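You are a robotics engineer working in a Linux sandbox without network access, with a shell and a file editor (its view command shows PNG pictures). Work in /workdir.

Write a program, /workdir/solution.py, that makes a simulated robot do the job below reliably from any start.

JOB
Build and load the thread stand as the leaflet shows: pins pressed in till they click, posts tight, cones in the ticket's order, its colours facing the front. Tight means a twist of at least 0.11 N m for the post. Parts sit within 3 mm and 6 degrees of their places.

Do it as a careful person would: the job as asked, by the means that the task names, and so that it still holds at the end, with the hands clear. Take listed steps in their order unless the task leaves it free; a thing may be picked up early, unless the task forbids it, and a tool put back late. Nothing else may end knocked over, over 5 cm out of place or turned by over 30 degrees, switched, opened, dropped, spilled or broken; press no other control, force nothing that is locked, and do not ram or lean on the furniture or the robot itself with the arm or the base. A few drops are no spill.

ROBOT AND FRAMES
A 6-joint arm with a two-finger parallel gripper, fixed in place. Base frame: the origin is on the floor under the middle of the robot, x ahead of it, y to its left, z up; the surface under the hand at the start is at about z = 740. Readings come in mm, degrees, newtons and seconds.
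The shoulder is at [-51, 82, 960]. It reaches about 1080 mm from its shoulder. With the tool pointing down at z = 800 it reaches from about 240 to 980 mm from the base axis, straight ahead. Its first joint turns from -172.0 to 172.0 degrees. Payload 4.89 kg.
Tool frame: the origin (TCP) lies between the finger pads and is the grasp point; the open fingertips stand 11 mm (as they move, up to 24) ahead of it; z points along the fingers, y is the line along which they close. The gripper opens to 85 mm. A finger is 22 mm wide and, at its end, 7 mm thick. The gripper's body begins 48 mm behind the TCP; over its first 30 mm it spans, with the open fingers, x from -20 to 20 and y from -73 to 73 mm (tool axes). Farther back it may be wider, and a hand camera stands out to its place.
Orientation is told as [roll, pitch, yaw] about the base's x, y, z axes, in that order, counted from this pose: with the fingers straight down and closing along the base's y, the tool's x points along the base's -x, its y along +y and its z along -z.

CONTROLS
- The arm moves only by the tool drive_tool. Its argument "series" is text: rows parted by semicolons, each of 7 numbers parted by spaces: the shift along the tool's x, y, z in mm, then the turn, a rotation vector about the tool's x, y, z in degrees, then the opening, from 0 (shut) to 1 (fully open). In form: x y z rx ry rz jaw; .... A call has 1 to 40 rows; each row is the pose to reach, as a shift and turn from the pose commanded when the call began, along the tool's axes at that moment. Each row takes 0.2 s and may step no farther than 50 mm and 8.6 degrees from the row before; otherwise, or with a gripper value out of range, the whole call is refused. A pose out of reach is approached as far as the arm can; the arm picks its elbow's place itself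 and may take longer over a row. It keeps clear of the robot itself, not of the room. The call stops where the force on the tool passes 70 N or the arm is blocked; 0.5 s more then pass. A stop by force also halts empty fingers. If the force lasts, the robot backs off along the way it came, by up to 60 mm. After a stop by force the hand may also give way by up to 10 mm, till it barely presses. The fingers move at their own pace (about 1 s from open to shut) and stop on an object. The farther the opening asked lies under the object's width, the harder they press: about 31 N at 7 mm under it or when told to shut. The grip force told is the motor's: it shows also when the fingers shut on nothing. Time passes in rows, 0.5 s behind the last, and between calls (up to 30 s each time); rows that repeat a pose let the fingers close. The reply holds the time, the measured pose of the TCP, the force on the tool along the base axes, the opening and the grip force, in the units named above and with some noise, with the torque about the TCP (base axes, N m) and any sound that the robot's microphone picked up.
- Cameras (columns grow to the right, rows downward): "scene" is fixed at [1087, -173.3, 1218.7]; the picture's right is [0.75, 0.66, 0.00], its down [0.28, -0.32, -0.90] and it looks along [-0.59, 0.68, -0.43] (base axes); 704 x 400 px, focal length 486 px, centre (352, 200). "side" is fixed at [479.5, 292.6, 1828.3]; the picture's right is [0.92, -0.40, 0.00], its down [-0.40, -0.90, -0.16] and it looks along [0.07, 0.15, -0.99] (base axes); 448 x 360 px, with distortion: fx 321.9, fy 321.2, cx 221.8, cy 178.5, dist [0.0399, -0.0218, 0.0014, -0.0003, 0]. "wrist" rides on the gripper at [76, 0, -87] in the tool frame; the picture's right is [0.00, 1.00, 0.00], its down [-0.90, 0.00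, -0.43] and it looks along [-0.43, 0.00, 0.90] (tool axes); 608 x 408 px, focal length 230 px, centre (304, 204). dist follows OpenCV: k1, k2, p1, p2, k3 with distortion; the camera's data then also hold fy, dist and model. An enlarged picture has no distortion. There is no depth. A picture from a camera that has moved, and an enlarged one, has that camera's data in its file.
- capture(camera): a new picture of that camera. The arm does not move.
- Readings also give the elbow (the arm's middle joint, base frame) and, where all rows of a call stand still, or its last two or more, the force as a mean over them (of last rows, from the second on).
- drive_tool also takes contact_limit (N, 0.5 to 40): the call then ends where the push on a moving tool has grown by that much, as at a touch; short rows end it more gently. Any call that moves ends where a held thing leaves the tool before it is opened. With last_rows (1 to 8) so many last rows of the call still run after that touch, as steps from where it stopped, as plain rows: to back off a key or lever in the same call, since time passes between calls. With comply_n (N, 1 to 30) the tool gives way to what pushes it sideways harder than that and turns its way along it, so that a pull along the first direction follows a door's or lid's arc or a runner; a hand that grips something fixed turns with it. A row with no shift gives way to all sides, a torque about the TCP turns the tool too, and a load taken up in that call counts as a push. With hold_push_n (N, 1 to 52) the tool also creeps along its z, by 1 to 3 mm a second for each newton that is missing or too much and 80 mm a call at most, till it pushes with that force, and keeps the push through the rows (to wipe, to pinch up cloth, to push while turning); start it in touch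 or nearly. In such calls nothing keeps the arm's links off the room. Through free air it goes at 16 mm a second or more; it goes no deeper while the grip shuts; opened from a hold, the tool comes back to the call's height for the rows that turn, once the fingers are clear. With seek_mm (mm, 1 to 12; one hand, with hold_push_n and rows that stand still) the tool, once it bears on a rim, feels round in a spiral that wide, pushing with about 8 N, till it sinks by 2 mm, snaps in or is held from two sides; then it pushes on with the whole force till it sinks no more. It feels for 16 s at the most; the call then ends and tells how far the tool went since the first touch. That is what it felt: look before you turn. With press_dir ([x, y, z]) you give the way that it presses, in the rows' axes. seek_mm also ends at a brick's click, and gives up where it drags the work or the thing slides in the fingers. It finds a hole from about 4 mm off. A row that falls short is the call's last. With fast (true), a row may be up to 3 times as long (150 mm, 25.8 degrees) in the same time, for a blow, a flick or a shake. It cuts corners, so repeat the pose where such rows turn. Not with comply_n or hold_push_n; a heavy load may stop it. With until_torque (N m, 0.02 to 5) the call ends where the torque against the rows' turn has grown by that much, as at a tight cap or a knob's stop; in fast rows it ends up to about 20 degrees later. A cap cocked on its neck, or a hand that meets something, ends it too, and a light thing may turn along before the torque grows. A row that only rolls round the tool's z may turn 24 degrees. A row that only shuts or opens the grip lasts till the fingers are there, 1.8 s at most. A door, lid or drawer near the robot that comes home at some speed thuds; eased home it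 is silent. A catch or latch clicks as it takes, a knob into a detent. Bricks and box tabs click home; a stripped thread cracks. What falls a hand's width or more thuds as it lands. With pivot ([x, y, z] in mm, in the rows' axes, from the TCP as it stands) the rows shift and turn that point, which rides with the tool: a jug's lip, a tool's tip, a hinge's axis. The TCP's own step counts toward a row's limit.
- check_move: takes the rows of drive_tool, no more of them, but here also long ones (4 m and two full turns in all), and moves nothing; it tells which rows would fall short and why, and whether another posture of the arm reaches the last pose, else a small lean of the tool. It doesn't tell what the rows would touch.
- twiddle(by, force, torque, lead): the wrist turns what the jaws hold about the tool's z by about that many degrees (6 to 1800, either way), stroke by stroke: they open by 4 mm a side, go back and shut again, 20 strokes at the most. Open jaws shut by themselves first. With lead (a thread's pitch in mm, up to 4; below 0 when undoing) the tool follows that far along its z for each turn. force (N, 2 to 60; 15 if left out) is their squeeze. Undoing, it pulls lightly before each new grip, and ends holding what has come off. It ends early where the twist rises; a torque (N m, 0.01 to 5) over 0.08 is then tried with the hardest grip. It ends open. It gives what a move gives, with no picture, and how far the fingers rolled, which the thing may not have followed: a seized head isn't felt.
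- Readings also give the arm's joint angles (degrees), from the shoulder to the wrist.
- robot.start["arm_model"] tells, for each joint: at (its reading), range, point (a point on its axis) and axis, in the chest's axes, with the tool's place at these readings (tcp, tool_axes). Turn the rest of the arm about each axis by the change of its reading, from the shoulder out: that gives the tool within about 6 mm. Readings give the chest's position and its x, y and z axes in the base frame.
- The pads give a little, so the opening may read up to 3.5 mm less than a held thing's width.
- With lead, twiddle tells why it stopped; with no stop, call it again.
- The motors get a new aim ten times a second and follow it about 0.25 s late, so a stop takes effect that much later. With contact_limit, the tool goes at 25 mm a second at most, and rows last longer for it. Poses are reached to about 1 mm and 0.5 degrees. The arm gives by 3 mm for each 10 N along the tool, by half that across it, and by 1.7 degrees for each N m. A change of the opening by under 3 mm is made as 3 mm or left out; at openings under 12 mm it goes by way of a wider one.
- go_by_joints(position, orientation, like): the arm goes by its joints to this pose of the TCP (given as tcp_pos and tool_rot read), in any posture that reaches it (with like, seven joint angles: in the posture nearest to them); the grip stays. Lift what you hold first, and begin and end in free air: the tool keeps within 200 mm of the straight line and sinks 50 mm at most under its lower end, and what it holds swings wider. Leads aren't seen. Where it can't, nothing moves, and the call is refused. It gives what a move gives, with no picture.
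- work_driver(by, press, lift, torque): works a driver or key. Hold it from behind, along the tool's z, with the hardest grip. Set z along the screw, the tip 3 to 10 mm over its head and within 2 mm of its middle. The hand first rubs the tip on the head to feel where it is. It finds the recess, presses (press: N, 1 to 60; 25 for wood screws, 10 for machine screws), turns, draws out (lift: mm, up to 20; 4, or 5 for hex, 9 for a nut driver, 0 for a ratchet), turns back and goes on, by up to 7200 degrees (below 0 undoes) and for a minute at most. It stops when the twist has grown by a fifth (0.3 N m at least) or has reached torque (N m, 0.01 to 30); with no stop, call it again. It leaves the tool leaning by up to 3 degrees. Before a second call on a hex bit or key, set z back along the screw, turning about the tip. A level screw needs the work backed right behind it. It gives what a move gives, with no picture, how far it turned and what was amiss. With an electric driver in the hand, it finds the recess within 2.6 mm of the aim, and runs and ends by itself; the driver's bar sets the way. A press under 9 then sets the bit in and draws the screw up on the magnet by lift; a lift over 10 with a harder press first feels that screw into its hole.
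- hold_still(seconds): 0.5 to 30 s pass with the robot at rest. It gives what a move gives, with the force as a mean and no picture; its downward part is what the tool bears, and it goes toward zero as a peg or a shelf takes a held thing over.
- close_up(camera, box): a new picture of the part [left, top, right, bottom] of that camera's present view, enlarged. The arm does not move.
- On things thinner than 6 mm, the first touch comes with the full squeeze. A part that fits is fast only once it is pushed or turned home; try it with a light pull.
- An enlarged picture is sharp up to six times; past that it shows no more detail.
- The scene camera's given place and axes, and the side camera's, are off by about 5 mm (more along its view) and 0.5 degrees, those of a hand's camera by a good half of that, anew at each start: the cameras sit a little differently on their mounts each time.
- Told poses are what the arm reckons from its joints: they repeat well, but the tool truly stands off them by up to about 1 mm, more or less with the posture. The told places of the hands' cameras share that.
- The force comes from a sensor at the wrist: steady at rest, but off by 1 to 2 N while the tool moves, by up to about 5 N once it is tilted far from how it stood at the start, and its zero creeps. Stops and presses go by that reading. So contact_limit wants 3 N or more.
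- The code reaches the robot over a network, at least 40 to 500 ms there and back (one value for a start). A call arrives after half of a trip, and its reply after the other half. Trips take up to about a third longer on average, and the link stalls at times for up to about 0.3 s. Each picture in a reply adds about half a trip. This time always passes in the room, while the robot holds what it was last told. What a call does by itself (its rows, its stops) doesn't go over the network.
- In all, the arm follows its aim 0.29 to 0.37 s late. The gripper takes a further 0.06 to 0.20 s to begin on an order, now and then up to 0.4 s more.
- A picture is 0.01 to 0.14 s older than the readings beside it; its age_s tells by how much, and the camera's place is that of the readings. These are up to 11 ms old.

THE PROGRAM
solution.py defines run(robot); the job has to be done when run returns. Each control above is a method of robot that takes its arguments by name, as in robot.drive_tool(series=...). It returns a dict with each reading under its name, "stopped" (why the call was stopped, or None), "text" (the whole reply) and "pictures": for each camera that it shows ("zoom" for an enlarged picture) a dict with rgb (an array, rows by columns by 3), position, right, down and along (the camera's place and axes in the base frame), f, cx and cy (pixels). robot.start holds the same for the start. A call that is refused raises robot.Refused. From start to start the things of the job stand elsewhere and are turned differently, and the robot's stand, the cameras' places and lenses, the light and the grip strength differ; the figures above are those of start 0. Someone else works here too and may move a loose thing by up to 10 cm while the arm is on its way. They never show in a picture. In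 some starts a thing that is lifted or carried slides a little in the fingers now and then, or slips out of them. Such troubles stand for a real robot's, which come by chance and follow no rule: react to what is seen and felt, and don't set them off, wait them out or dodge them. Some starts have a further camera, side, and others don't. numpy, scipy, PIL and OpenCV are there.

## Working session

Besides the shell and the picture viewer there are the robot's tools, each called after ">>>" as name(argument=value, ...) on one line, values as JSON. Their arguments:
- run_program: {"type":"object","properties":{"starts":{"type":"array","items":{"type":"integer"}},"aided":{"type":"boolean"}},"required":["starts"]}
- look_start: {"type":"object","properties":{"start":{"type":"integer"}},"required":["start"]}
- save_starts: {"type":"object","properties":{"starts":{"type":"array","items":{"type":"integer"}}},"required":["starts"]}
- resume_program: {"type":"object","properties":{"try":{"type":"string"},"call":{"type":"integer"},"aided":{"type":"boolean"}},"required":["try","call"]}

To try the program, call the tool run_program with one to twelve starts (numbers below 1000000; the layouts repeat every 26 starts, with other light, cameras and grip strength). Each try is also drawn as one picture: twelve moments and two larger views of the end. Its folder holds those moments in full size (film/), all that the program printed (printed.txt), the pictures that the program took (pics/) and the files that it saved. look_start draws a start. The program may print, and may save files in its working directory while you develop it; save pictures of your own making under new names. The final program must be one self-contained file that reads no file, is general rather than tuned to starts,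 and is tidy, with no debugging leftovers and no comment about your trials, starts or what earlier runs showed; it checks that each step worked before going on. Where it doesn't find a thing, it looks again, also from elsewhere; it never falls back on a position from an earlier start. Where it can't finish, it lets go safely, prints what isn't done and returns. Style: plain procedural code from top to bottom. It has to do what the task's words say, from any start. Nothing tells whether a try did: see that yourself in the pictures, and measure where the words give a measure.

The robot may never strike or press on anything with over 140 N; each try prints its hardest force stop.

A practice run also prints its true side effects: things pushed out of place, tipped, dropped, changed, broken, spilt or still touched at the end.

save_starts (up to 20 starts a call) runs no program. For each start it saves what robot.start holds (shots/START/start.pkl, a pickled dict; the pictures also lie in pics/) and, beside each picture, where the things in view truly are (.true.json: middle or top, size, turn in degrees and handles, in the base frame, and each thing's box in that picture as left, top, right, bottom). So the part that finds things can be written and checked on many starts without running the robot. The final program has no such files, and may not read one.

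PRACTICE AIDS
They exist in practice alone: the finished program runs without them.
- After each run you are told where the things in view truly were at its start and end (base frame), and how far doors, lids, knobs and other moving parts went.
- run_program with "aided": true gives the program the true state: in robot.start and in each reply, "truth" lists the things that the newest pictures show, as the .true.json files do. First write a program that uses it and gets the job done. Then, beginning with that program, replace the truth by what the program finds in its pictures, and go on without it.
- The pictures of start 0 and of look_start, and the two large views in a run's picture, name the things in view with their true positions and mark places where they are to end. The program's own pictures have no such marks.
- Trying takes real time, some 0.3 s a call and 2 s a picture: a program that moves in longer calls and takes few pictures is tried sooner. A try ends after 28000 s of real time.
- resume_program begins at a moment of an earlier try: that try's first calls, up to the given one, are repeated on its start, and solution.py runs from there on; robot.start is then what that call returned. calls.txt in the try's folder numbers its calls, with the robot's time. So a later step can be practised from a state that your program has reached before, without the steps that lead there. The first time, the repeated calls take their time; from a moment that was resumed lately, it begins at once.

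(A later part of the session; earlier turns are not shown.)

>>> run_program(starts=[64,65,66,67,78,79], aided=true)

```text
start 64: the program ran to its end; ended at 1610 s after 684 calls; force stops 0; side effects: none; picture: runs/030_start64/film.png
truly, at the start (base frame, mm): cone seat middle [447.0, 331.0, 751.0], turned -13.0 degrees; embroidery cone middle [639.0, 123.0, 783.0], turned -78.0 degrees; cone seat middle [218.0, 561.0, 751.0], turned -125.0 degrees; embroidery cone middle [849.0, 346.0, 783.0], turned -26.0 degrees; cone seat middle [320.0, 400.0, 751.0], turned 141.0 degrees; embroidery cone middle [704.0, 184.0, 783.0], turned -32.0 degrees; cone seat middle [278.0, 495.0, 751.0], turned 1.0 degrees; embroidery cone middle [768.0, 261.0, 783.0], turned -27.0 degrees; guide rail middle [688.0, 493.0, 746.0], turned 130.0 degrees; colour ticket middle [514.0, 256.0, 772.0], turned -24.0 degrees; spool pin middle [289.0, 688.0, 788.0], turned -61.0 degrees; spool pin middle [313.0, 644.0, 788.0], turned -61.0 degrees; spool pin middle [337.0, 600.0, 788.0], turned -61.0 degrees; spool pin middle [361.0, 556.0, 788.0], turned -61.0 degrees; post middle [349.0, 703.0, 826.0], turned -61.0 degrees; post middle [406.0, 598.0, 826.0], turned -61.0 degrees
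truly, at the end (base frame, mm): cone seat middle [536.0, 439.0, 771.0], turned 52.0 degrees; embroidery cone middle [493.0, 483.0, 808.0], turned -139.0 degrees; cone seat middle [624.0, 351.0, 771.0], turned -170.0 degrees; embroidery cone middle [535.0, 440.0, 808.0], turned -87.0 degrees; cone seat middle [493.0, 482.0, 771.0], turned 172.0 degrees; embroidery cone middle [581.0, 394.0, 808.0], turned -92.0 degrees; cone seat middle [581.0, 395.0, 771.0], turned 1.0 degrees; embroidery cone middle [625.0, 351.0, 808.0], turned 33.0 degrees; guide rail middle [559.0, 417.0, 916.0], turned 135.0 degrees; colour ticket middle [527.0, 387.0, 784.0], turned -45.0 degrees; spool pin middle [493.0, 483.0, 783.0], turned -75.0 degrees; spool pin middle [537.0, 439.0, 783.0], turned -120.0 degrees; spool pin middle [581.0, 395.0, 783.0], turned -135.0 degrees; spool pin middle [624.0, 351.0, 783.0], turned -106.0 degrees; post middle [454.0, 522.0, 843.0], turned -68.0 degrees; post middle [663.0, 313.0, 843.0], turned -67.0 degrees
Trying again: the post slipped out of the fingers
Trying again: the post slipped out of the fingers
Trying again: the seat slipped out of the fingers
Trying again: the seat slipped out of the fingers
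Trying again: the cone slipped out of the fingers
Trying again: the rail slipped out of the fingers
Trying again: the ticket slipped out of the fingers
Trying again: the fingers did not close on the ticket
Done.

start 65: the program ran to its end; ended at 1515 s after 643 calls; force stops 0; side effects: none; picture: runs/030_start65/film.png
truly, at the start (base frame, mm): cone seat middle [396.0, 493.0, 751.0], turned -40.0 degrees; embroidery cone middle [677.0, 217.0, 783.0], turned -11.0 degrees; cone seat middle [177.0, 687.0, 751.0], turned 10.0 degrees; embroidery cone middle [864.0, 410.0, 783.0], turned -128.0 degrees; cone seat middle [346.0, 607.0, 751.0], turned 61.0 degrees; embroidery cone middle [734.0, 340.0, 783.0], turned -101.0 degrees; cone seat middle [619.0, 314.0, 751.0], turned 70.0 degrees; embroidery cone middle [780.0, 189.0, 783.0], turned -85.0 degrees; guide rail middle [709.0, 624.0, 746.0], turned -47.0 degrees; colour ticket middle [533.0, 378.0, 772.0], turned -41.0 degrees; spool pin middle [288.0, 775.0, 788.0], turned -20.0 degrees; spool pin middle [335.0, 757.0, 788.0], turned -20.0 degrees; spool pin middle [382.0, 740.0, 788.0], turned -20.0 degrees; spool pin middle [428.0, 722.0, 788.0], turned -20.0 degrees; post middle [323.0, 826.0, 826.0], turned -20.0 degrees; post middle [435.0, 784.0, 826.0], turned -20.0 degrees
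truly, at the end (base frame, mm): cone seat middle [529.0, 589.0, 771.0], turned -10.0 degrees; embroidery cone middle [528.0, 589.0, 808.0], turned -38.0 degrees; cone seat middle [661.0, 458.0, 771.0], turned -49.0 degrees; embroidery cone middle [573.0, 544.0, 808.0], turned -79.0 degrees; cone seat middle [616.0, 501.0, 771.0], turned 61.0 degrees; embroidery cone middle [616.0, 500.0, 808.0], turned -56.0 degrees; cone seat middle [572.0, 545.0, 771.0], turned 70.0 degrees; embroidery cone middle [661.0, 457.0, 808.0], turned -19.0 degrees; guide rail middle [594.0, 523.0, 916.0], turned -45.0 degrees; colour ticket middle [533.0, 377.0, 772.0], turned -41.0 degrees; spool pin middle [573.0, 545.0, 783.0], turned 31.0 degrees; spool pin middle [661.0, 458.0, 783.0], turned 60.0 degrees; spool pin middle [616.0, 501.0, 783.0], turned 43.0 degrees; spool pin middle [529.0, 589.0, 783.0], turned -150.0 degrees; post middle [699.0, 419.0, 843.0], turned -26.0 degrees; post middle [490.0, 628.0, 843.0], turned -62.0 degrees
Trying again: the pin slipped out of the fingers
Trying again: the pin slipped out of the fingers
Trying again: the fingers did not close on the pin
Trying again: the post slipped out of the fingers
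Trying again: the cone slipped out of the fingers
Trying again: the cone slipped out of the fingers
Trying again: the ticket slipped out of the fingers
Not done: ticket (the fallen ticket lies where the fingers cannot get at it).

start 66: the program ran to its end; ended at 1353 s after 561 calls; force stops 0; side effects: none; picture: runs/030_start66/film.png
truly, at the start (base frame, mm): cone seat middle [570.0, 800.0, 751.0], turned -171.0 degrees; embroidery cone middle [775.0, 27.0, 783.0], turned -12.0 degrees; cone seat middle [305.0, 410.0, 751.0], turned -146.0 degrees; embroidery cone middle [849.0, 215.0, 783.0], turned -31.0 degrees; cone seat middle [223.0, 630.0, 751.0], turned -14.0 degrees; embroidery cone middle [749.0, 129.0, 783.0], turned -46.0 degrees; cone seat middle [473.0, 279.0, 751.0], turned 99.0 degrees; embroidery cone middle [916.0, 158.0, 783.0], turned -159.0 degrees; guide rail middle [757.0, 393.0, 746.0], turned -44.0 degrees; colour ticket middle [579.0, 201.0, 772.0], turned -30.0 degrees; spool pin middle [305.0, 556.0, 788.0], turned -29.0 degrees; spool pin middle [349.0, 531.0, 788.0], turned -29.0 degrees; spool pin middle [392.0, 507.0, 788.0], turned -29.0 degrees; spool pin middle [436.0, 482.0, 788.0], turned -29.0 degrees; post middle [348.0, 601.0, 826.0], turned -29.0 degrees; post middle [452.0, 542.0, 826.0], turned -29.0 degrees
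truly, at the end (base frame, mm): cone seat middle [696.0, 281.0, 771.0], turned 159.0 degrees; embroidery cone middle [564.0, 411.0, 808.0], turned -72.0 degrees; cone seat middle [564.0, 412.0, 771.0], turned 167.0 degrees; embroidery cone middle [607.0, 368.0, 808.0], turned 30.0 degrees; cone seat middle [652.0, 325.0, 771.0], turned 54.0 degrees; embroidery cone middle [652.0, 325.0, 808.0], turned 2.0 degrees; cone seat middle [607.0, 369.0, 771.0], turned 101.0 degrees; embroidery cone middle [695.0, 281.0, 808.0], turned -99.0 degrees; guide rail middle [630.0, 347.0, 916.0], turned -45.0 degrees; colour ticket middle [595.0, 313.0, 784.0], turned -45.0 degrees; spool pin middle [608.0, 369.0, 783.0], turned -65.0 degrees; spool pin middle [696.0, 281.0, 783.0], turned -165.0 degrees; spool pin middle [652.0, 325.0, 783.0], turned 30.0 degrees; spool pin middle [564.0, 412.0, 783.0], turned -15.0 degrees; post middle [735.0, 242.0, 843.0], turned -27.0 degrees; post middle [525.0, 451.0, 843.0], turned -27.0 degrees
Trying again: the pin slipped out of the fingers
Trying again: the pin slipped out of the fingers
Trying again: the seat slipped out of the fingers
Trying again: the seat slipped out of the fingers
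Trying again: the seat slipped out of the fingers
Trying again: the cone slipped out of the fingers
Done.

start 67: the program ran to its end; ended at 1714 s after 602 calls; force stops 0; side effects: none; picture: runs/030_start67/film.png
truly, at the start (base frame, mm): cone seat middle [387.0, 897.0, 751.0], turned -40.0 degrees; embroidery cone middle [761.0, 110.0, 783.0], turned 166.0 degrees; cone seat middle [269.0, 815.0, 751.0], turned -48.0 degrees; embroidery cone middle [786.0, 345.0, 783.0], turned -44.0 degrees; cone seat middle [439.0, 433.0, 751.0], turned 74.0 degrees; embroidery cone middle [699.0, 239.0, 783.0], turned -14.0 degrees; cone seat middle [341.0, 548.0, 751.0], turned -83.0 degrees; embroidery cone middle [872.0, 191.0, 783.0], turned -31.0 degrees; guide rail middle [704.0, 532.0, 746.0], turned -41.0 degrees; colour ticket middle [481.0, 346.0, 772.0], turned -42.0 degrees; spool pin middle [382.0, 777.0, 788.0], turned -49.0 degrees; spool pin middle [415.0, 740.0, 788.0], turned -49.0 degrees; spool pin middle [448.0, 702.0, 788.0], turned -49.0 degrees; spool pin middle [481.0, 664.0, 788.0], turned -49.0 degrees; post middle [437.0, 806.0, 826.0], turned -49.0 degrees; post middle [516.0, 715.0, 826.0], turned -49.0 degrees
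truly, at the end (base frame, mm): cone seat middle [696.0, 422.0, 771.0], turned -69.0 degrees; embroidery cone middle [563.0, 553.0, 808.0], turned 106.0 degrees; cone seat middle [652.0, 466.0, 771.0], turned -33.0 degrees; embroidery cone middle [607.0, 510.0, 808.0], turned -59.0 degrees; cone seat middle [564.0, 553.0, 771.0], turned 104.0 degrees; embroidery cone middle [651.0, 466.0, 808.0], turned -58.0 degrees; cone seat middle [607.0, 509.0, 771.0], turned -83.0 degrees; embroidery cone middle [696.0, 421.0, 808.0], turned 15.0 degrees; guide rail middle [629.0, 488.0, 916.0], turned -45.0 degrees; colour ticket middle [579.0, 455.0, 764.0], turned -45.0 degrees; spool pin middle [564.0, 554.0, 783.0], turned -76.0 degrees; spool pin middle [607.0, 509.0, 783.0], turned -120.0 degrees; spool pin middle [651.0, 466.0, 783.0], turned -136.0 degrees; spool pin middle [695.0, 422.0, 783.0], turned 133.0 degrees; post middle [525.0, 593.0, 843.0], turned 178.0 degrees; post middle [734.0, 383.0, 843.0], turned -43.0 degrees
Trying again: the pin slipped out of the fingers
Trying again: the post slipped out of the fingers
Trying again: the rail slipped out of the fingers
Trying again: the ticket slipped out of the fingers
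Not done: ticket (the ticket that fell was not found).

start 78: the program ran to its end; ended at 1844 s after 727 calls; force stops 0; side effects: none; picture: runs/030_start78/film.png
truly, at the start (base frame, mm): cone seat middle [364.0, 647.0, 751.0], turned -101.0 degrees; embroidery cone middle [834.0, 222.0, 783.0], turned 48.0 degrees; cone seat middle [190.0, 746.0, 751.0], turned -74.0 degrees; embroidery cone middle [825.0, 421.0, 783.0], turned -34.0 degrees; cone seat middle [436.0, 476.0, 751.0], turned 117.0 degrees; embroidery cone middle [713.0, 293.0, 783.0], turned -99.0 degrees; cone seat middle [310.0, 705.0, 751.0], turned 165.0 degrees; embroidery cone middle [893.0, 315.0, 783.0], turned -93.0 degrees; guide rail middle [706.0, 602.0, 746.0], turned -52.0 degrees; colour ticket middle [527.0, 311.0, 772.0], turned -66.0 degrees; spool pin middle [337.0, 861.0, 788.0], turned -64.0 degrees; spool pin middle [359.0, 816.0, 788.0], turned -64.0 degrees; spool pin middle [381.0, 771.0, 788.0], turned -64.0 degrees; spool pin middle [402.0, 726.0, 788.0], turned -64.0 degrees; post middle [398.0, 874.0, 826.0], turned -64.0 degrees; post middle [450.0, 766.0, 826.0], turned -64.0 degrees
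truly, at the end (base frame, mm): cone seat middle [572.0, 545.0, 771.0], turned -108.0 degrees; embroidery cone middle [529.0, 590.0, 808.0], turned -56.0 degrees; cone seat middle [660.0, 457.0, 771.0], turned -54.0 degrees; embroidery cone middle [573.0, 545.0, 808.0], turned 32.0 degrees; cone seat middle [529.0, 589.0, 771.0], turned 147.0 degrees; embroidery cone middle [617.0, 502.0, 808.0], turned 90.0 degrees; cone seat middle [616.0, 502.0, 771.0], turned 165.0 degrees; embroidery cone middle [660.0, 458.0, 808.0], turned -38.0 degrees; guide rail middle [594.0, 523.0, 916.0], turned -45.0 degrees; colour ticket middle [527.0, 311.0, 772.0], turned -67.0 degrees; spool pin middle [528.0, 589.0, 783.0], turned -106.0 degrees; spool pin middle [572.0, 545.0, 783.0], turned -120.0 degrees; spool pin middle [616.0, 502.0, 783.0], turned -136.0 degrees; spool pin middle [660.0, 457.0, 783.0], turned -105.0 degrees; post middle [489.0, 628.0, 843.0], turned -73.0 degrees; post middle [699.0, 419.0, 843.0], turned -59.0 degrees
Trying again: the pin slipped out of the fingers
Trying again: the post slipped out of the fingers
Trying again: the seat slipped out of the fingers
Trying again: the cone slipped out of the fingers
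Trying again: the cone slipped out of the fingers
Trying again: the cone slipped out of the fingers
Trying again: the cone slipped out of the fingers
Trying again: the rail slipped out of the fingers
Trying again: the ticket slipped out of the fingers
Not done: ticket (the ticket that fell was not found).

start 79: the program ran to its end; ended at 1986 s after 700 calls; force stops 0; side effects: none; picture: runs/030_start79/film.png
truly, at the start (base frame, mm): cone seat middle [134.0, 588.0, 751.0], turned -89.0 degrees; embroidery cone middle [688.0, -53.0, 783.0], turned -4.0 degrees; cone seat middle [391.0, 239.0, 751.0], turned -24.0 degrees; embroidery cone middle [774.0, 194.0, 783.0], turned 29.0 degrees; cone seat middle [190.0, 444.0, 751.0], turned -118.0 degrees; embroidery cone middle [694.0, 159.0, 783.0], turned -59.0 degrees; cone seat middle [389.0, 356.0, 751.0], turned 35.0 degrees; embroidery cone middle [825.0, 91.0, 783.0], turned -80.0 degrees; guide rail middle [646.0, 408.0, 746.0], turned -44.0 degrees; colour ticket middle [495.0, 214.0, 772.0], turned -19.0 degrees; spool pin middle [252.0, 629.0, 788.0], turned -54.0 degrees; spool pin middle [281.0, 588.0, 788.0], turned -54.0 degrees; spool pin middle [310.0, 548.0, 788.0], turned -54.0 degrees; spool pin middle [340.0, 507.0, 788.0], turned -54.0 degrees; post middle [309.0, 652.0, 826.0], turned -54.0 degrees; post middle [380.0, 554.0, 826.0], turned -54.0 degrees
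truly, at the end (base frame, mm): cone seat middle [624.0, 281.0, 771.0], turned -59.0 degrees; embroidery cone middle [493.0, 412.0, 808.0], turned -64.0 degrees; cone seat middle [493.0, 413.0, 771.0], turned -53.0 degrees; embroidery cone middle [537.0, 368.0, 808.0], turned -15.0 degrees; cone seat middle [537.0, 368.0, 771.0], turned -34.0 degrees; embroidery cone middle [581.0, 325.0, 808.0], turned -13.0 degrees; cone seat middle [580.0, 325.0, 771.0], turned 35.0 degrees; embroidery cone middle [625.0, 281.0, 808.0], turned -57.0 degrees; guide rail middle [559.0, 347.0, 916.0], turned 135.0 degrees; colour ticket middle [527.0, 316.0, 784.0], turned -45.0 degrees; spool pin middle [493.0, 413.0, 783.0], turned -91.0 degrees; spool pin middle [537.0, 369.0, 783.0], turned -122.0 degrees; spool pin middle [581.0, 325.0, 783.0], turned -165.0 degrees; spool pin middle [625.0, 281.0, 783.0], turned -154.0 degrees; post middle [454.0, 452.0, 843.0], turned -74.0 degrees; post middle [663.0, 242.0, 843.0], turned -161.0 degrees
Trying again: the pin slipped out of the fingers
Trying again: the pin slipped out of the fingers
Trying again: the post slipped out of the fingers
Trying again: the post slipped out of the fingers
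Trying again: the seat slipped out of the fingers
Trying again: the seat met something on its way down
Trying again: the cone slipped out of the fingers
Trying again: the ticket slipped out of the fingers
Done.
```

```bash
cd /workdir && wc -l src/* && cat src/i_steps.py
```

```text
  225 src/a_core.py
  159 src/b_models.py
  173 src/c_detect.py
  134 src/d_world.py
  186 src/e_motion.py
  107 src/f_survey.py
  269 src/g_lost.py
  307 src/h_handle.py
  319 src/i_steps.py
   30 src/z_debug.py
 1909 total
# ---------------------------------------------------------------- putting a part in its place

def bring(goal):
    """Carries the held part to just above its goal and gives the hand's pose at the goal."""
    kind = state.held["kind"]
    for _ in range(3):
        worth, home = plan_place(kind, state.held["pose"], state.reply["grip_width"], base_pose() @ goal)
        if home is None:
            raise Trouble(f"the hand has no room at the {kind}'s place")
        dbg("place", kind, worth, wrap(unfold(home)[3] - base_yaw()))  #D
        travel(raised(home, GRIPS[kind].entry))
        if not check_base(wide_picture()):
            return home
    raise Trouble("the base does not stay in its place")


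def let_go(goal):
    part, state.held = state.held, None
    state.things.append(dict(part, on=one("base"), pose=goal))
    set_opening(release_opening(part["kind"], state.reply["grip_width"]))
    state.aim = hand_now()


def placed_part(kind, goal):
    return next((part for part in installed(kind) if apart(part["pose"], goal) < 1), None)


def reject(kind, goal, why):
    """Gives up a part as placed, so that it is looked for and taken again."""
    withdraw(45)
    lose(placed_part(kind, goal), base_pose() @ goal)
    raise Trouble(why)


def pat(kind, goal):
    """Lays the fingertips on a placed part's top. Gives the hand's pose for a part that is fully home."""
    opening = 15.0 if kind == "seat" else 0.0
    top = apply(base_pose() @ goal, (0, 0, height_of(kind) + finger_length(opening) - 1))
    options = [hand_pose(top, base_yaw() + angle) for angle in range(0, 360, 30)]
    _, home = best_of([(min(clearance(column(pose, 60), hand_beads(opening), [placed_part(kind, goal)]), 12) - abs(wrap(unfold(pose)[3] - base_yaw())) / 60, pose)
                       for pose in options if reachable(pose)] or [(0, options[0])])
    travel(raised(home, 62 if kind in ("seat", "cone") else 25), opening)
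    if not feel(raised(home, -5), 4.0, 2.0):
        reject(kind, goal, f"the {kind} is not in its place")
    dbg("pat", kind, height_over(home))  #D
    return home


def put_pin(goal):
    """Tells whether the pin clicked."""
    home = bring(goal)
    hole = base_pose() @ goal @ shift(z=12)
    seen, score = fit(close_picture(hole[:3, 3], 20), hole_edges, hole, 4, 0, 0.6)
    dbg("hole", score, (inverse(hole) @ seen)[:2, 3])  #D
    if score > 0.7:
        home = seen @ inverse(hole) @ home
    move(raised(home, 36))
    state.sounds = []
    feel(raised(home, -4), 8.0, 2.0)
    dbg("touch", height_over(home), untwist(inverse(home) @ hand_now())[:2])  #D
    for force in (26 if swing_to_stand(state.held["pose"]) < 30 else 15, 2):
        if not clicked():
            drive([state.aim] * 12, hold_push_n=force, press_dir=list(-state.aim[2, :3]))
            dbg("pushed", force, height_over(home), (hand_now() - home)[:2, 3], state.reply["force"], state.sounds)  #D
    let_go(goal)
    withdraw(55)
    return clicked()


def clicked():
    return any("snap" in sound or "click" in sound for sound in state.sounds)


def press_pin(kind, goal):
    """Presses a pin home by its top. The arm gives outward under load, so it aims a little inward."""
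    home = pat(kind, goal)
    if height_over(home) > 10.8:
        reject(kind, goal, "the pin is not in its hole")
    state.sounds = []
    for force in (25.0, 40.0):
        if not clicked():
            feel(shift(*3 * unit(FIRST_AXIS - home[:2, 3]), -16) @ home, force, 1.0)
            dbg("pressed", height_over(home), state.reply["force"], state.sounds)  #D
    if not clicked() and height_over(home) > 1.5:
        reject(kind, goal, "the pin did not go home")
    withdraw(30)


def put_post(goal):
    """Stands the post on its stud, where the thread begins."""
    home = bring(raised(goal, 5))
    feel(raised(home, -6), 4.0, 2.0)
    dbg("touch", height_over(home), untwist(inverse(home) @ hand_now())[:2])  #D
    if height_over(home) < -3:
        raise Trouble("the post missed its stud")
    let_go(goal)
    return False


def screw_post(kind, goal):
    grasp = grasp_pose(kind, base_pose() @ raised(goal, 5), unfold(state.aim)[3], 0)
    if height_over(grasp) > 40:
        travel(raised(grasp, GRIPS[kind].rise), GRIPS[kind].open)
    feel(grasp, 5.0)
    set_opening(0.0)
    if abs(state.reply["grip_width"] - GRIPS[kind].width) > 3.5:
        set_opening(GRIPS[kind].open)
        reject(kind, goal, "the post does not stand on its stud")
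    for _ in range(3):
        tight = "torque asked" in (call("twiddle", by=1800, lead=1.25, torque=0.2)["stopped"] or "")
        dbg("screwed", state.reply["text"].splitlines()[-3:])  #D
        if tight:
            break
    state.aim = hand_now()
    set_opening(GRIPS[kind].loose)
    if not tight:
        reject(kind, goal, "the post did not take its thread")
    withdraw(55)
    if abs(height_over(pat(kind, goal))) > 2.5:
        raise Failure("a post is tight, but not fully down")
    withdraw(25)


def slip_on(goal):
    """Lowers a seat, a cone or the rail over what holds it. Tells whether it was felt to arrive."""
    kind = state.held["kind"]
    home = bring(goal)
    feel(raised(home, -4), 4.0, 3.0)
    height = height_over(home)
    dbg("touch", height, untwist(inverse(home) @ hand_now())[:2], state.reply["force"])  #D
    if height > (14 if kind == "rail" else 35):
        raise Trouble(f"the {kind} met something on its way down")
    let_go(goal)
    withdraw(50)
    return abs(height) < 2


def check_home(kind, goal):
    home = pat(kind, goal)
    if height_over(home) > 2:
        feel(raised(home, -8), 15.0, 1.0)
    if abs(height_over(home)) > 2.5:
        reject(kind, goal, f"the {kind} is not fully home")
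    withdraw(45)


def put_ticket(goal):
    """Feels for the slot's rim, then lets the ticket in. A hand above it leans forward, to keep clear of the rail."""
    held, leans = state.held["pose"], swing_to_stand(state.held["pose"]) < 25

    def hand_for(height, tilt, along=0.0, back=0.0):
        return base_pose() @ goal @ shift(0, back, height) @ turn(x=tilt * leans) @ shift(z=along) @ inverse(held)

    travel(hand_for(14, 18, 32, -35))
    check_base(wide_picture())
    try:
        move(hand_for(14, 18, 32, -4.5), 10.0)
        feel(hand_for(14, 18, -4, -4.5), 3.5, 2.0)
        slid = (inverse(hand_for(14, 18, 0, -4.5) @ held) @ hand_now() @ held)[2, 3]
        dbg("ticket slid", slid)  #D
        held = held @ shift(z=-slid * (slid > 1.5))
        move(hand_for(14, 18, 6, -4.5), 5.0)
        move(hand_for(19, 17), 5.0)
        for height, tilt in ((13, 15), (9, 12), (6, 8), (-2, 3.5)):
            touched = feel(hand_for(height, tilt), 4.0, 1.5)
            dbg("ticket", height, touched, untwist(inverse(base_pose() @ goal) @ hand_now() @ held), state.reply["force"])  #D
            if touched:
                break
        if (inverse(base_pose() @ goal) @ hand_now() @ held)[2, 3] > 11.5:
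            raise Trouble("the ticket missed its slot")
        let_go(goal)
        move(hand_for(0, 7))
        set_opening(max(28, state.opening))
        glide([hand_for(*step) for step in ((1, 10), (2, 12), (7, 15), (15, 18), (22, 20))])
    finally:
        move(hand_for(30, 20), 10.0)
        move(hand_for(30, 20, 0, -70), 10.0)
    return False


def ticket_colours(pose):
    """Looks at the front of a ticket that stands at this pose."""
    options = [hand_pose(apply(pose, (0, -130, 300)), heading(pose[:2, 1]) + twisted) @ shift(*-CAMERA[:3, 3]) for twisted in (0, 60, -60, 90, -90)]
    hover(next(filter(reachable, options), options[0]))
    return patch_colours(close_picture(apply(pose, brick(24, 1, 21, 27)), 25), pose)


def check_ticket(kind, goal):
    if not in_order(ticket_colours(base_pose() @ goal)):
        reject(kind, goal, "the ticket does not show its colours in the slot")


# ---------------------------------------------------------------- the leaflet's steps

# kind: how it is put in its place, and how it is made sure of if that did not show
METHODS = {"pin": (put_pin, press_pin), "post": (put_post, screw_post), "seat": (slip_on, check_home),
           "cone": (slip_on, check_home), "rail": (slip_on, check_home), "ticket": (put_ticket, check_ticket)}


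def read_ticket():
    """The ticket's four colours from left to right; also notes which side is its front."""
    ticket = one("ticket")
    if pose_of(ticket)[:3, 1] @ base_pose()[:3, 1] < 0:
        ticket["pose"] = ticket["pose"] @ turn(z=180)
    for attempt in range(6):
        take_stock([look_down(pose_of(ticket)[:3, 3], base_yaw() + 15 * attempt, 1010)], LOOSE)
        colours = ticket_colours(pose_of(ticket))
        if colours is not None:
            return colours
        ticket["pose"] = ticket["pose"] @ turn(z=180)
    raise Failure("the ticket could not be read")


def next_part(kind):
    """The nearest waiting part; of the cones, the one with the ticket's next colour."""
    parts = waiting(kind)
    if not parts:
        raise Failure(f"no {kind} is left")
    if kind == "cone":
        offset = np.mean([cone["colour"] for cone in installed(kind) + parts], axis=0) - np.mean(state.order, axis=0)  #D
        dbg("cones", np.array([np.linalg.norm(cone["colour"] - state.order[4 - len(parts)] - offset) for cone in parts], float))  #D
        return parts[pair_up(state.order[-len(parts):], [cone["colour"] for cone in parts])[0]]
    return min(parts, key=lambda part: np.hypot(*(pose_of(part)[:2, 3] - FIRST_AXIS)))


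def stands_at(part, pose):
    offset = inverse(pose) @ pose_of(part)
    if part["kind"] == "ticket":
        return np.linalg.norm(offset[:3, 3]) < 8 and np.linalg.norm(untwist(offset)[3:]) < 20
    return np.hypot(*offset[:2, 3]) < 3 and -3 < offset[2, 3] < 8.5 and tilt_of(offset) < 3


def fetch(kind, goal):
    """Takes the next part, or the lost one. Tells whether it is then ready for its place, or in it already."""
    if state.lost:
        part = find_lost()
        if stands_at(part, base_pose() @ goal):
            part.update(on=one("base"), pose=goal)
            return True
        for rack in (shift(z=8), shift(z=8) @ turn(z=180)):
            if kind == "ticket" and stands_at(part, pose_of(one("stand")) @ rack):
                part.update(on=one("stand"), pose=rack)
    else:
        twisted = state.dice.uniform(-40, 40) if state.setbacks else 0
        take_stock([look_down(pose_of(next_part(kind))[:3, 3], base_yaw() + twisted, 1010)], LOOSE)
        part = next_part(kind)
    plan = plan_grasp(part, base_pose() @ goal) if tilt_of(pose_of(part)) < 0.1 else None
    if plan is None:
        return take_fallen(part, base_pose() @ goal)
    take_upright(part, *plan)
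    return True


def fit_part(kind, goal):
    """Gets one part from the bench into its place, and tries anew after a setback."""
    put, make_sure = METHODS[kind]
    state.setbacks = 0
    for _ in range(16):
        dbg_state(kind, goal)  #D
        try:
            if state.held:
                set_down()
            if placed_part(kind, goal) or fetch(kind, goal):
                if not (state.held and put(goal)):
                    make_sure(kind, goal)
                return
        except Trouble as trouble:
            print("Trying again:", trouble)
            dbg("TROUBLE", trouble)  #D
            state.setbacks += 1
    raise Failure(f"the {kind} could not be put in its place")


def check_cones():
    pic = look_down(base_pose()[:3, 3], base_yaw())
    plan_view(pic, TABLE)
    fits = [fit(pic, cone_edges, pose_of(cone), 3) for cone in installed("cone")]
    dbg("check cones", np.array([score for _, score in fits], float), pair_up(state.order, [thread_colour(pic, pose) for pose, _ in fits]))  #D
    if min(score for _, score in fits) < 0.4 or not in_order([thread_colour(pic, pose) for pose, _ in fits]):
        raise Failure("the cones do not stand in the ticket's order")


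def stand_clear():
    """Sets down what the hand still holds and raises it."""
    try:
        if state.held:
            set_down()
        travel(within_reach(raised(state.aim, max(0.0, 1080 - state.aim[2, 3]))), 85.0)
    except (Trouble, Failure) as trouble:
        print("The hand could not be cleared:", trouble)


def run(robot):
    state.robot, state.reply, state.sounds = robot, robot.start, []
    state.aim, state.opening, state.mount = hand_now(), 85.0, np.eye(4)
    state.shoulder = robot.start["chest position"][2]
    state.things, state.held, state.lost = [], None, None
    state.dice, state.setbacks = np.random.default_rng(0), 0
    steps = [("pin", [shift(x, 0, -12) for x in HOLES[::-1]]), ("post", [shift(x) for x in STUDS[::-1]]),
             ("seat", [shift(x) for x in HOLES]), ("cone", [shift(x, 0, 5) for x in HOLES]),
             ("rail", [shift(z=149)]), ("ticket", [shift(y=SLOT)])]
    try:
        get_bearings()
        while steps:
            kind, goals = steps[0]
            if kind == "cone":
                state.order = read_ticket()
            for goal in goals:
                fit_part(kind, goal)
            if kind == "cone":
                check_cones()
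            steps.pop(0)
        print("Done.")
    except (Trouble, Failure) as trouble:
        print(f"Not done: {', '.join(kind + 's' * (len(goals) > 1) for kind, goals in steps)} ({trouble}).")
        dbg("FAILED", trouble)  #D
    finally:  #D
        dbg_save()  #D
    stand_clear()
```

```bash
cd /workdir && cat src/g_lost.py
```

```text
# ---------------------------------------------------------------- finding a part that has fallen

UNSURE = 0.4
UPRIGHT_EDGES = {"pin": pin_edges, "post": post_edges, "seat": seat_edges, "cone": cone_edges, "rail": rail_edges,
                 "ticket": racked_ticket_edges}


def ramp(value, low, high):
    return np.clip((value - low) / (high - low), 0, 1)


def scale_of(pic):
    """Pixels to the millimetre, near the table."""
    return 0.9 * pic["f"] / (pic["eye"][2, 3] - TABLE)


def cover(pic, solids):
    """The pixels that these solids take up; each comes with the pose of its thing."""
    mask = np.zeros_like(pic["clear"])
    for pose, (place, half, _) in solids:
        corners = project(pic, apply(pose @ place, brick(half[0], half[1], -half[2], half[2])))
        cv2.fillConvexPoly(mask, cv2.convexHull(np.clip(corners, -9999, 9999).astype(np.int32)), 1)
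    return mask


def likeness(pic, part):
    """How much each pixel looks like this part, from 0 to 1."""
    tint = cv2.GaussianBlur(pic["log"], (0, 0), 1.2) - state.table
    light, red, blue = tint.mean(-1), tint[..., 0] - tint[..., 1], tint[..., 2] - tint[..., 1]
    steel = ramp(blue, 0.02, 0.05) * ramp(blue, 0.16, 0.12) * ramp(np.abs(red), 0.12, 0.08) * ramp(light, 0.42, 0.3) * ramp(light, -0.9, -0.7)
    if part["kind"] == "pin":
        return steel
    if part["kind"] == "post":
        wide, narrow = (cv2.getStructuringElement(cv2.MORPH_ELLIPSE, (2 * int(mm * scale_of(pic)) + 1,) * 2) for mm in (6.5, 4))
        return np.maximum(steel, cv2.dilate(ramp(cv2.morphologyEx(light, cv2.MORPH_TOPHAT, wide), 0.2, 0.4), narrow))
    if part["kind"] == "seat":
        return ramp(light, -0.3, -0.5) * ramp(np.ptp(tint, axis=-1), 0.25, 0.15)
    if part["kind"] == "rail":
        return ramp(blue, 0.15, 0.3) * ramp(red, 0.02, 0.08)
    if part["kind"] == "cone":
        own = part["colour"][[0, 2]] - part["colour"][1]
        share = (red * own[0] + blue * own[1]) / (own @ own)
        return ramp(share, 0.3, 0.6) * ramp(np.hypot(red - share * own[0], blue - share * own[1]) / np.linalg.norm(own), 0.5, 0.3)
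    base, leaflet = (cover(pic, [(pose_of(thing), SOLIDS[kind][0]) for thing in state.things if thing["kind"] == kind]) for kind in ("base", "leaflet"))
    paper, back = ramp(tint.min(-1), 0.1, 0.25) * (1 - (1 - UNSURE) * base), ramp(red - blue, 0.04, 0.07) * ramp(red, 0.14, 0.1)
    return np.max([paper, back, ramp(np.ptp(tint, axis=-1), 0.2, 0.35) * ~is_wood(tint)], axis=0) * (1 - leaflet)


def add_matte(pic, part):
    """Notes where the picture may show the part; behind the hand and the known things that is unsure."""
    known = cover(pic, [(pose_of(thing), solid) for thing in state.things
                        for solid in SOLIDS[thing["kind"]][thing["kind"] in ("base", "holder", "leaflet", "stand"):]])
    matte = likeness(pic, part).astype(np.float32)
    pic["matte"] = np.where(pic["clear"] < 0.5, UNSURE, np.where(known > 0.5, np.minimum(matte, UNSURE), matte))


def read_matte(pic, pixels, blur):
    return np.nan_to_num(sample(cv2.GaussianBlur(pic["matte"], (0, 0), blur * scale_of(pic)), pixels), nan=UNSURE)


def add_grain(pic):
    """Notes which way the picture's edges run, as a doubled angle; faint edges count like strong ones."""
    smooth = cv2.GaussianBlur(pic["log"], (0, 0), 1.0)
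    slope = cv2.Sobel(smooth, -1, 1, 0) + 1j * cv2.Sobel(smooth, -1, 0, 1)
    square = (slope ** 2).sum(-1)
    field = cv2.GaussianBlur(np.dstack([square.real, square.imag, (np.abs(slope) ** 2).sum(-1)]), (0, 0), 1.2)
    pic["grain"] = field[..., :2] / (field[..., 2:] + np.median(field[..., 2])) * pic["clear"][..., None]


def alignment(pics, model, pose, offsets=np.zeros((1, 3))):
    """How well the pictures' edges run along the model's, for each offset from this pose."""
    total = 0
    for pic in pics:
        points, _, normals, _ = lay_out(pic, model, pose)
        doubled = np.column_stack([normals[:, 0] ** 2 - normals[:, 1] ** 2, 2 * normals.prod(1)])
        total += np.nan_to_num((sample(pic["grain"], project(pic, apply(pose, points + offsets[:, None]))) * doubled).sum(-1)).mean(1)
    return total / len(pics)


def scatter(poses, kind, mm, count):
    """Random poses that move a part by about mm from these; the first stays as it is."""
    poses = poses[np.arange(count) % len(poses)].copy()
    size = state.dice.random((count, 1)) ** 0.5
    size[0] = 0
    half = np.ptp(np.vstack(PIECES[kind]), axis=0) / 2
    angles = mm / np.array([half[1:].max(), half[::2].max(), np.inf if kind in ROUND else half[:2].max()])
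    poses[:, :3, :3] = poses[:, :3, :3] @ Rotation.from_rotvec(size * state.dice.normal(0, angles, (count, 3))).as_matrix()
    poses[:, :3, 3] += size * state.dice.normal(0, mm, (count, 3))
    return poses


def placed(poses, points):
    return points @ poses[:, :3, :3].transpose(0, 2, 1) + poses[:, None, :3, 3]


def chords(places, kind, count):
    """Random poses amid these places, with the part's length along the line between two of them."""
    a, b = places[state.dice.integers(len(places), size=(2, count))] + state.dice.normal(0, 2, (2, count, 3))
    across = np.cross(b - a, state.dice.normal(0, 1, (count, 3)))
    axes = np.stack([b - a, across, np.cross(b - a, across)], -1)
    poses = np.tile(np.eye(4), (count, 1, 1))
    poses[:, :3, :3] = np.roll(axes / np.linalg.norm(axes, axis=1, keepdims=True), -(kind in ROUND), -1)
    poses[:, :3, 3] = (a + b) / 2
    return poses


def body_points(kind):
    """Points spread through a part, about its middle."""
    lengths = [np.ptp(piece, axis=0).max() for piece in PIECES[kind]]
    points = []
    for piece, length in zip(PIECES[kind], lengths):
        count = 4 + int(36 * length / sum(lengths))
        a, b = piece[state.dice.integers(len(piece), size=(2, count))]
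        points.append(0.9 * (a + (b - a) * state.dice.random((count, 1))) + 0.1 * piece.mean(0))
    return np.vstack(points) - MIDDLES[kind]


def rough_poses(pics, kind, around, reach):
    """Poses of the part's middle that cover most of its mattes."""
    ticks = np.arange(-reach, reach, 4.0)
    places = np.stack(np.meshgrid(around[0] + ticks, around[1] + ticks, TABLE + np.arange(4, 195 if kind == "rail" else 130, 4.0)), -1)
    scores = np.prod([read_matte(pic, project(pic, places), 2) + 0.1 for pic in pics], axis=0)
    places = places.reshape(-1, 3)[np.argsort(-scores.ravel())[:8000]]
    places = places[gap_to_all(places) > 1]
    body = body_points(kind)
    found = []
    while len(places) > 3 and len(found) < 6:
        near = np.linalg.norm(places - places[0], axis=1) < 15 + 0.5 * np.ptp(body, axis=0).max()
        poses, places = chords(places[near][:2500 if kind == "rail" else 600], kind, 10000), places[~near]
        for mm, count in ((1, 10000), (8, 4000), (5, 3000), (3, 2000), (2, 2000)):
            poses = scatter(poses, kind, mm, count)
            points = placed(poses, body)
            scores = -1e9 * (points[..., 2].min(1) < TABLE - 6)
            for pic in pics:
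                sight = np.einsum("ni,nij->nj", poses[:, :3, 3] - pic["eye"][:3, 3], poses[:, :3, :3])
                area = np.linalg.norm(sight / body.std(0), axis=1) / np.linalg.norm(sight, axis=1)
                scores += area * (read_matte(pic, project(pic, points), 1.5).mean(1) - 0.45)
            poses = poses[np.argsort(-scores)[:count // 100]]
        found.append((scores.max(), poses[0]))
    return [pose for _, pose in sorted(found, key=lambda option: -option[0])[:3]]


def settle(pics, kind, pose):
    """Brings a pose of the part's middle to where its outline fits best and it rests on something. Gives (score, pose of its foot)."""
    to_foot = shift(*-MIDDLES[kind])
    model, spheres = moved_model(lambda eye: silhouette(kind, eye), to_foot), beads_at(to_foot, PART_BEADS[kind])
    for mm in (6, 5, 4, 3, 2, 2, 1.5, 1, 1, 0.7, 0.5):
        poses = scatter(pose[None], kind, mm, 300)
        width, scores = np.clip(mm, 1.0, 3.0), 0
        for pic in pics:
            points, _, normals, contrast = lay_out(pic, model, pose)
            pixels, step = project(pic, placed(poses, points)), normals * scale_of(pic)
            inside, outside = read_matte(pic, np.array([pixels + (width + 1) * step, pixels - (width + 1) * step]), width / 2)
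            image = cv2.GaussianBlur(pic["log"], (0, 0), max(0.8, width / 4 * scale_of(pic)))
            scores += (inside - outside + 0.5 * agreement(image, pixels, step, contrast, width / 2)).mean(1) / len(pics)
        scores -= 0.5 * (kind == "rail") * np.abs(poses[:, 2, 1:3]).min(1)
        tipped = (poses[:, 2, 2] < 0.98) | (kind not in ROUND)
        room = (gap_to_all(placed(poses, spheres[:, :3]), most=30.0) - spheres[:, 3]).min(1)
        best = np.argmax(scores - tipped * (0.03 * np.clip(-room, 0, 10) + 0.006 * (poses[:, 2, 3] - pose[2, 3])))
        pose = poses[best]
    score = scores[best] - 0.03 * tipped[best] - 0.02 * min(max(room[best], -room[best] * tipped[best]), 15)
    return (score + alignment(pics, model, pose)[0]) / 2, pose @ to_foot


def face_rail(pics, pose):
    """A rail's outline leaves two faces for its eyelets: takes the one where they shine, or else the hidden one."""
    def shine(option):
        rings = np.vstack([ring(4, 12.5, EITHER, 8, x)[:, :3] for x in HOLES])
        steps = [np.nan_to_num(sample(pic["log"], project(pic, apply(option, rings))) - sample(pic["log"], project(pic, apply(option, rings + [15, 0, 0]))))
                 for pic in pics if unit(apply(inverse(option), pic["eye"][:3, 3]))[2] > 0.25]
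        return sum(np.percentile(step[:, 1], 60) - 0.15 for step in steps)

    return max((pose @ shift(x, 0, 6) @ turn(x=flip) @ shift(z=-6) for x in sorted(range(-12, 13, 2), key=abs) for flip in (0, 180)), key=shine)


def face_ticket(pics, pose):
    """A ticket's outline leaves four ways for its print: takes the one that reads right, or else one that hides it."""
    def reads(option):
        return sum(in_order(patch_colours(pic, option)) - 0.3 for pic in pics if unit(apply(inverse(option), pic["eye"][:3, 3]))[1] < -0.25)

    return max((pose @ shift(z=24) @ turn(*half) @ shift(z=-24) for half in np.vstack([np.zeros(3), 180 * np.eye(3)])),
               key=lambda option: reads(option) + 0.01 * option[2, 2])


def stand_upright(pics, kind, pose):
    """Fits the edges of the part standing upright about here. Gives (score, pose)."""
    pose = shift(*apply(pose, MIDDLES[kind]) - MIDDLES[kind]) @ turn(z=heading(pose[:2, 0]))
    pose = refine(pics, UPRIGHT_EDGES[kind], pose, (5, 5, 5, 0, 0, 0 if kind in ROUND else 2), 3.0)
    return np.mean([match(pic, UPRIGHT_EDGES[kind], pose) for pic in pics]), pose


def standing_posts(pics, around, reach):
    """An upright post mirrors what is round it, so it is sought by its edges alone."""
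    def model(eye):
        return np.vstack([silhouette("post", eye), ring(10.8, 149, EITHER)])

    found = []
    tiles, ticks = np.arange(-(reach // 60), reach // 60 + 1) * 60, np.arange(-30, 30, 1.5)
    offsets = np.array([(x, y, 0) for x in ticks for y in ticks])
    for x, y, z in itertools.product(tiles, tiles, (0, 4, 20, 25)):
        pose = shift(around[0] + x, around[1] + y, TABLE + z)
        scores = alignment(pics, model, pose, offsets)
        pose = pose @ shift(*offsets[scores.argmax()])
        gaps = gap_to_all(apply(pose, [(0, 0, 0), (0, 0, 30), (0, 0, 100)]))
        if gaps[0] < 3 < gaps[1:].min():
            found.append((scores.max(), pose))
    return found


def best_pose(pics, part, around, reach):
    """(score, pose) of what looks most like the part within reach of this point."""
    kind = part["kind"]
    for pic in pics:
        add_matte(pic, part)
        add_grain(pic)
    found = [settle(pics, kind, pose @ turn(x=flip)) for pose in rough_poses(pics, kind, around, reach)
             for flip in (0, 180 if kind in ROUND else 90)]
    found += standing_posts(pics, around, reach) if kind == "post" else []
    dbg("found", kind, *[f"{s:.2f}{dbg_err(kind, p)}" for s, p in sorted(found, key=lambda f: -f[0])[:3]])  #D
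    score, pose = max(found, key=lambda option: option[0], default=(0, None))
    if score > 0 and kind not in ROUND:
        pose = face_rail(pics, pose) if kind == "rail" else face_ticket(pics, pose)
    return score, pose


def views(point, size):
    """Close pictures of what lies within size of this point, from four sides."""
    pics = []
    for u, v in ((0, -190), (190, -30), (0, 70), (-190, -30)):
        eye = point + base_pose()[:3, :3] @ (u, v, 0)
        hover(hand_pose((*eye[:2], 1000), base_yaw()) @ shift(x=-CAMERA[0, 3]))
        pics.append(close_picture(point, size))
    return pics


def confirm(part, point):
    """The part's pose, if it lies about this point."""
    kind = part["kind"]
    size = MIDDLES[kind].max() + (185 if kind == "rail" else 35)
    pics = views(point, size)
    score, pose = best_pose(pics, part, point, size)
    dbg_tag("confirm", kind=kind, part=part, where=point, size=size)  #D
    if score < 0.47:
        return None
    if tilt_of(pose) < {"pin": 4, "post": 4, "ticket": 0}.get(kind, 12):
        upright_score, upright = stand_upright(pics, kind, pose)
        dbg("upright", upright_score, upright[2, 3], dbg_err(kind, upright))  #D
        if upright_score > 0.55:
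            return upright
    return pose


def find_lost():
    """Searches for the lost part, first round where it was last, then all over the bench."""
    part = state.lost
    kind, last = part["kind"], np.r_[apply(part["pose"], MIDDLES[part["kind"]])[:2], TABLE + 25]
    pics = [look_down(point, base_yaw()) for point in (last, base_pose()[:3, 3])]
    check_base(pics[1])
    take_stock(pics, [other for other in LOOSE if other != kind])
    farther = [apply(base_pose(), (u, v, 0)) for u in (-440, -220, 0, 200, 400) for v in (-140, 90)]
    for point in [last] + sorted(farther, key=lambda point: np.linalg.norm(point - last)):
        score, pose = best_pose(views(point, 170), part, point, 170)
        dbg_tag("search", kind=kind, part=part, where=point, size=170)  #D
        pose = confirm(part, apply(pose, MIDDLES[kind])) if score > 0.35 else None
        if pose is not None:
            state.things.append(dict(part, pose=pose))
            state.lost = None
            return state.things[-1]
    raise Failure(f"the {kind} that fell was not found")
```

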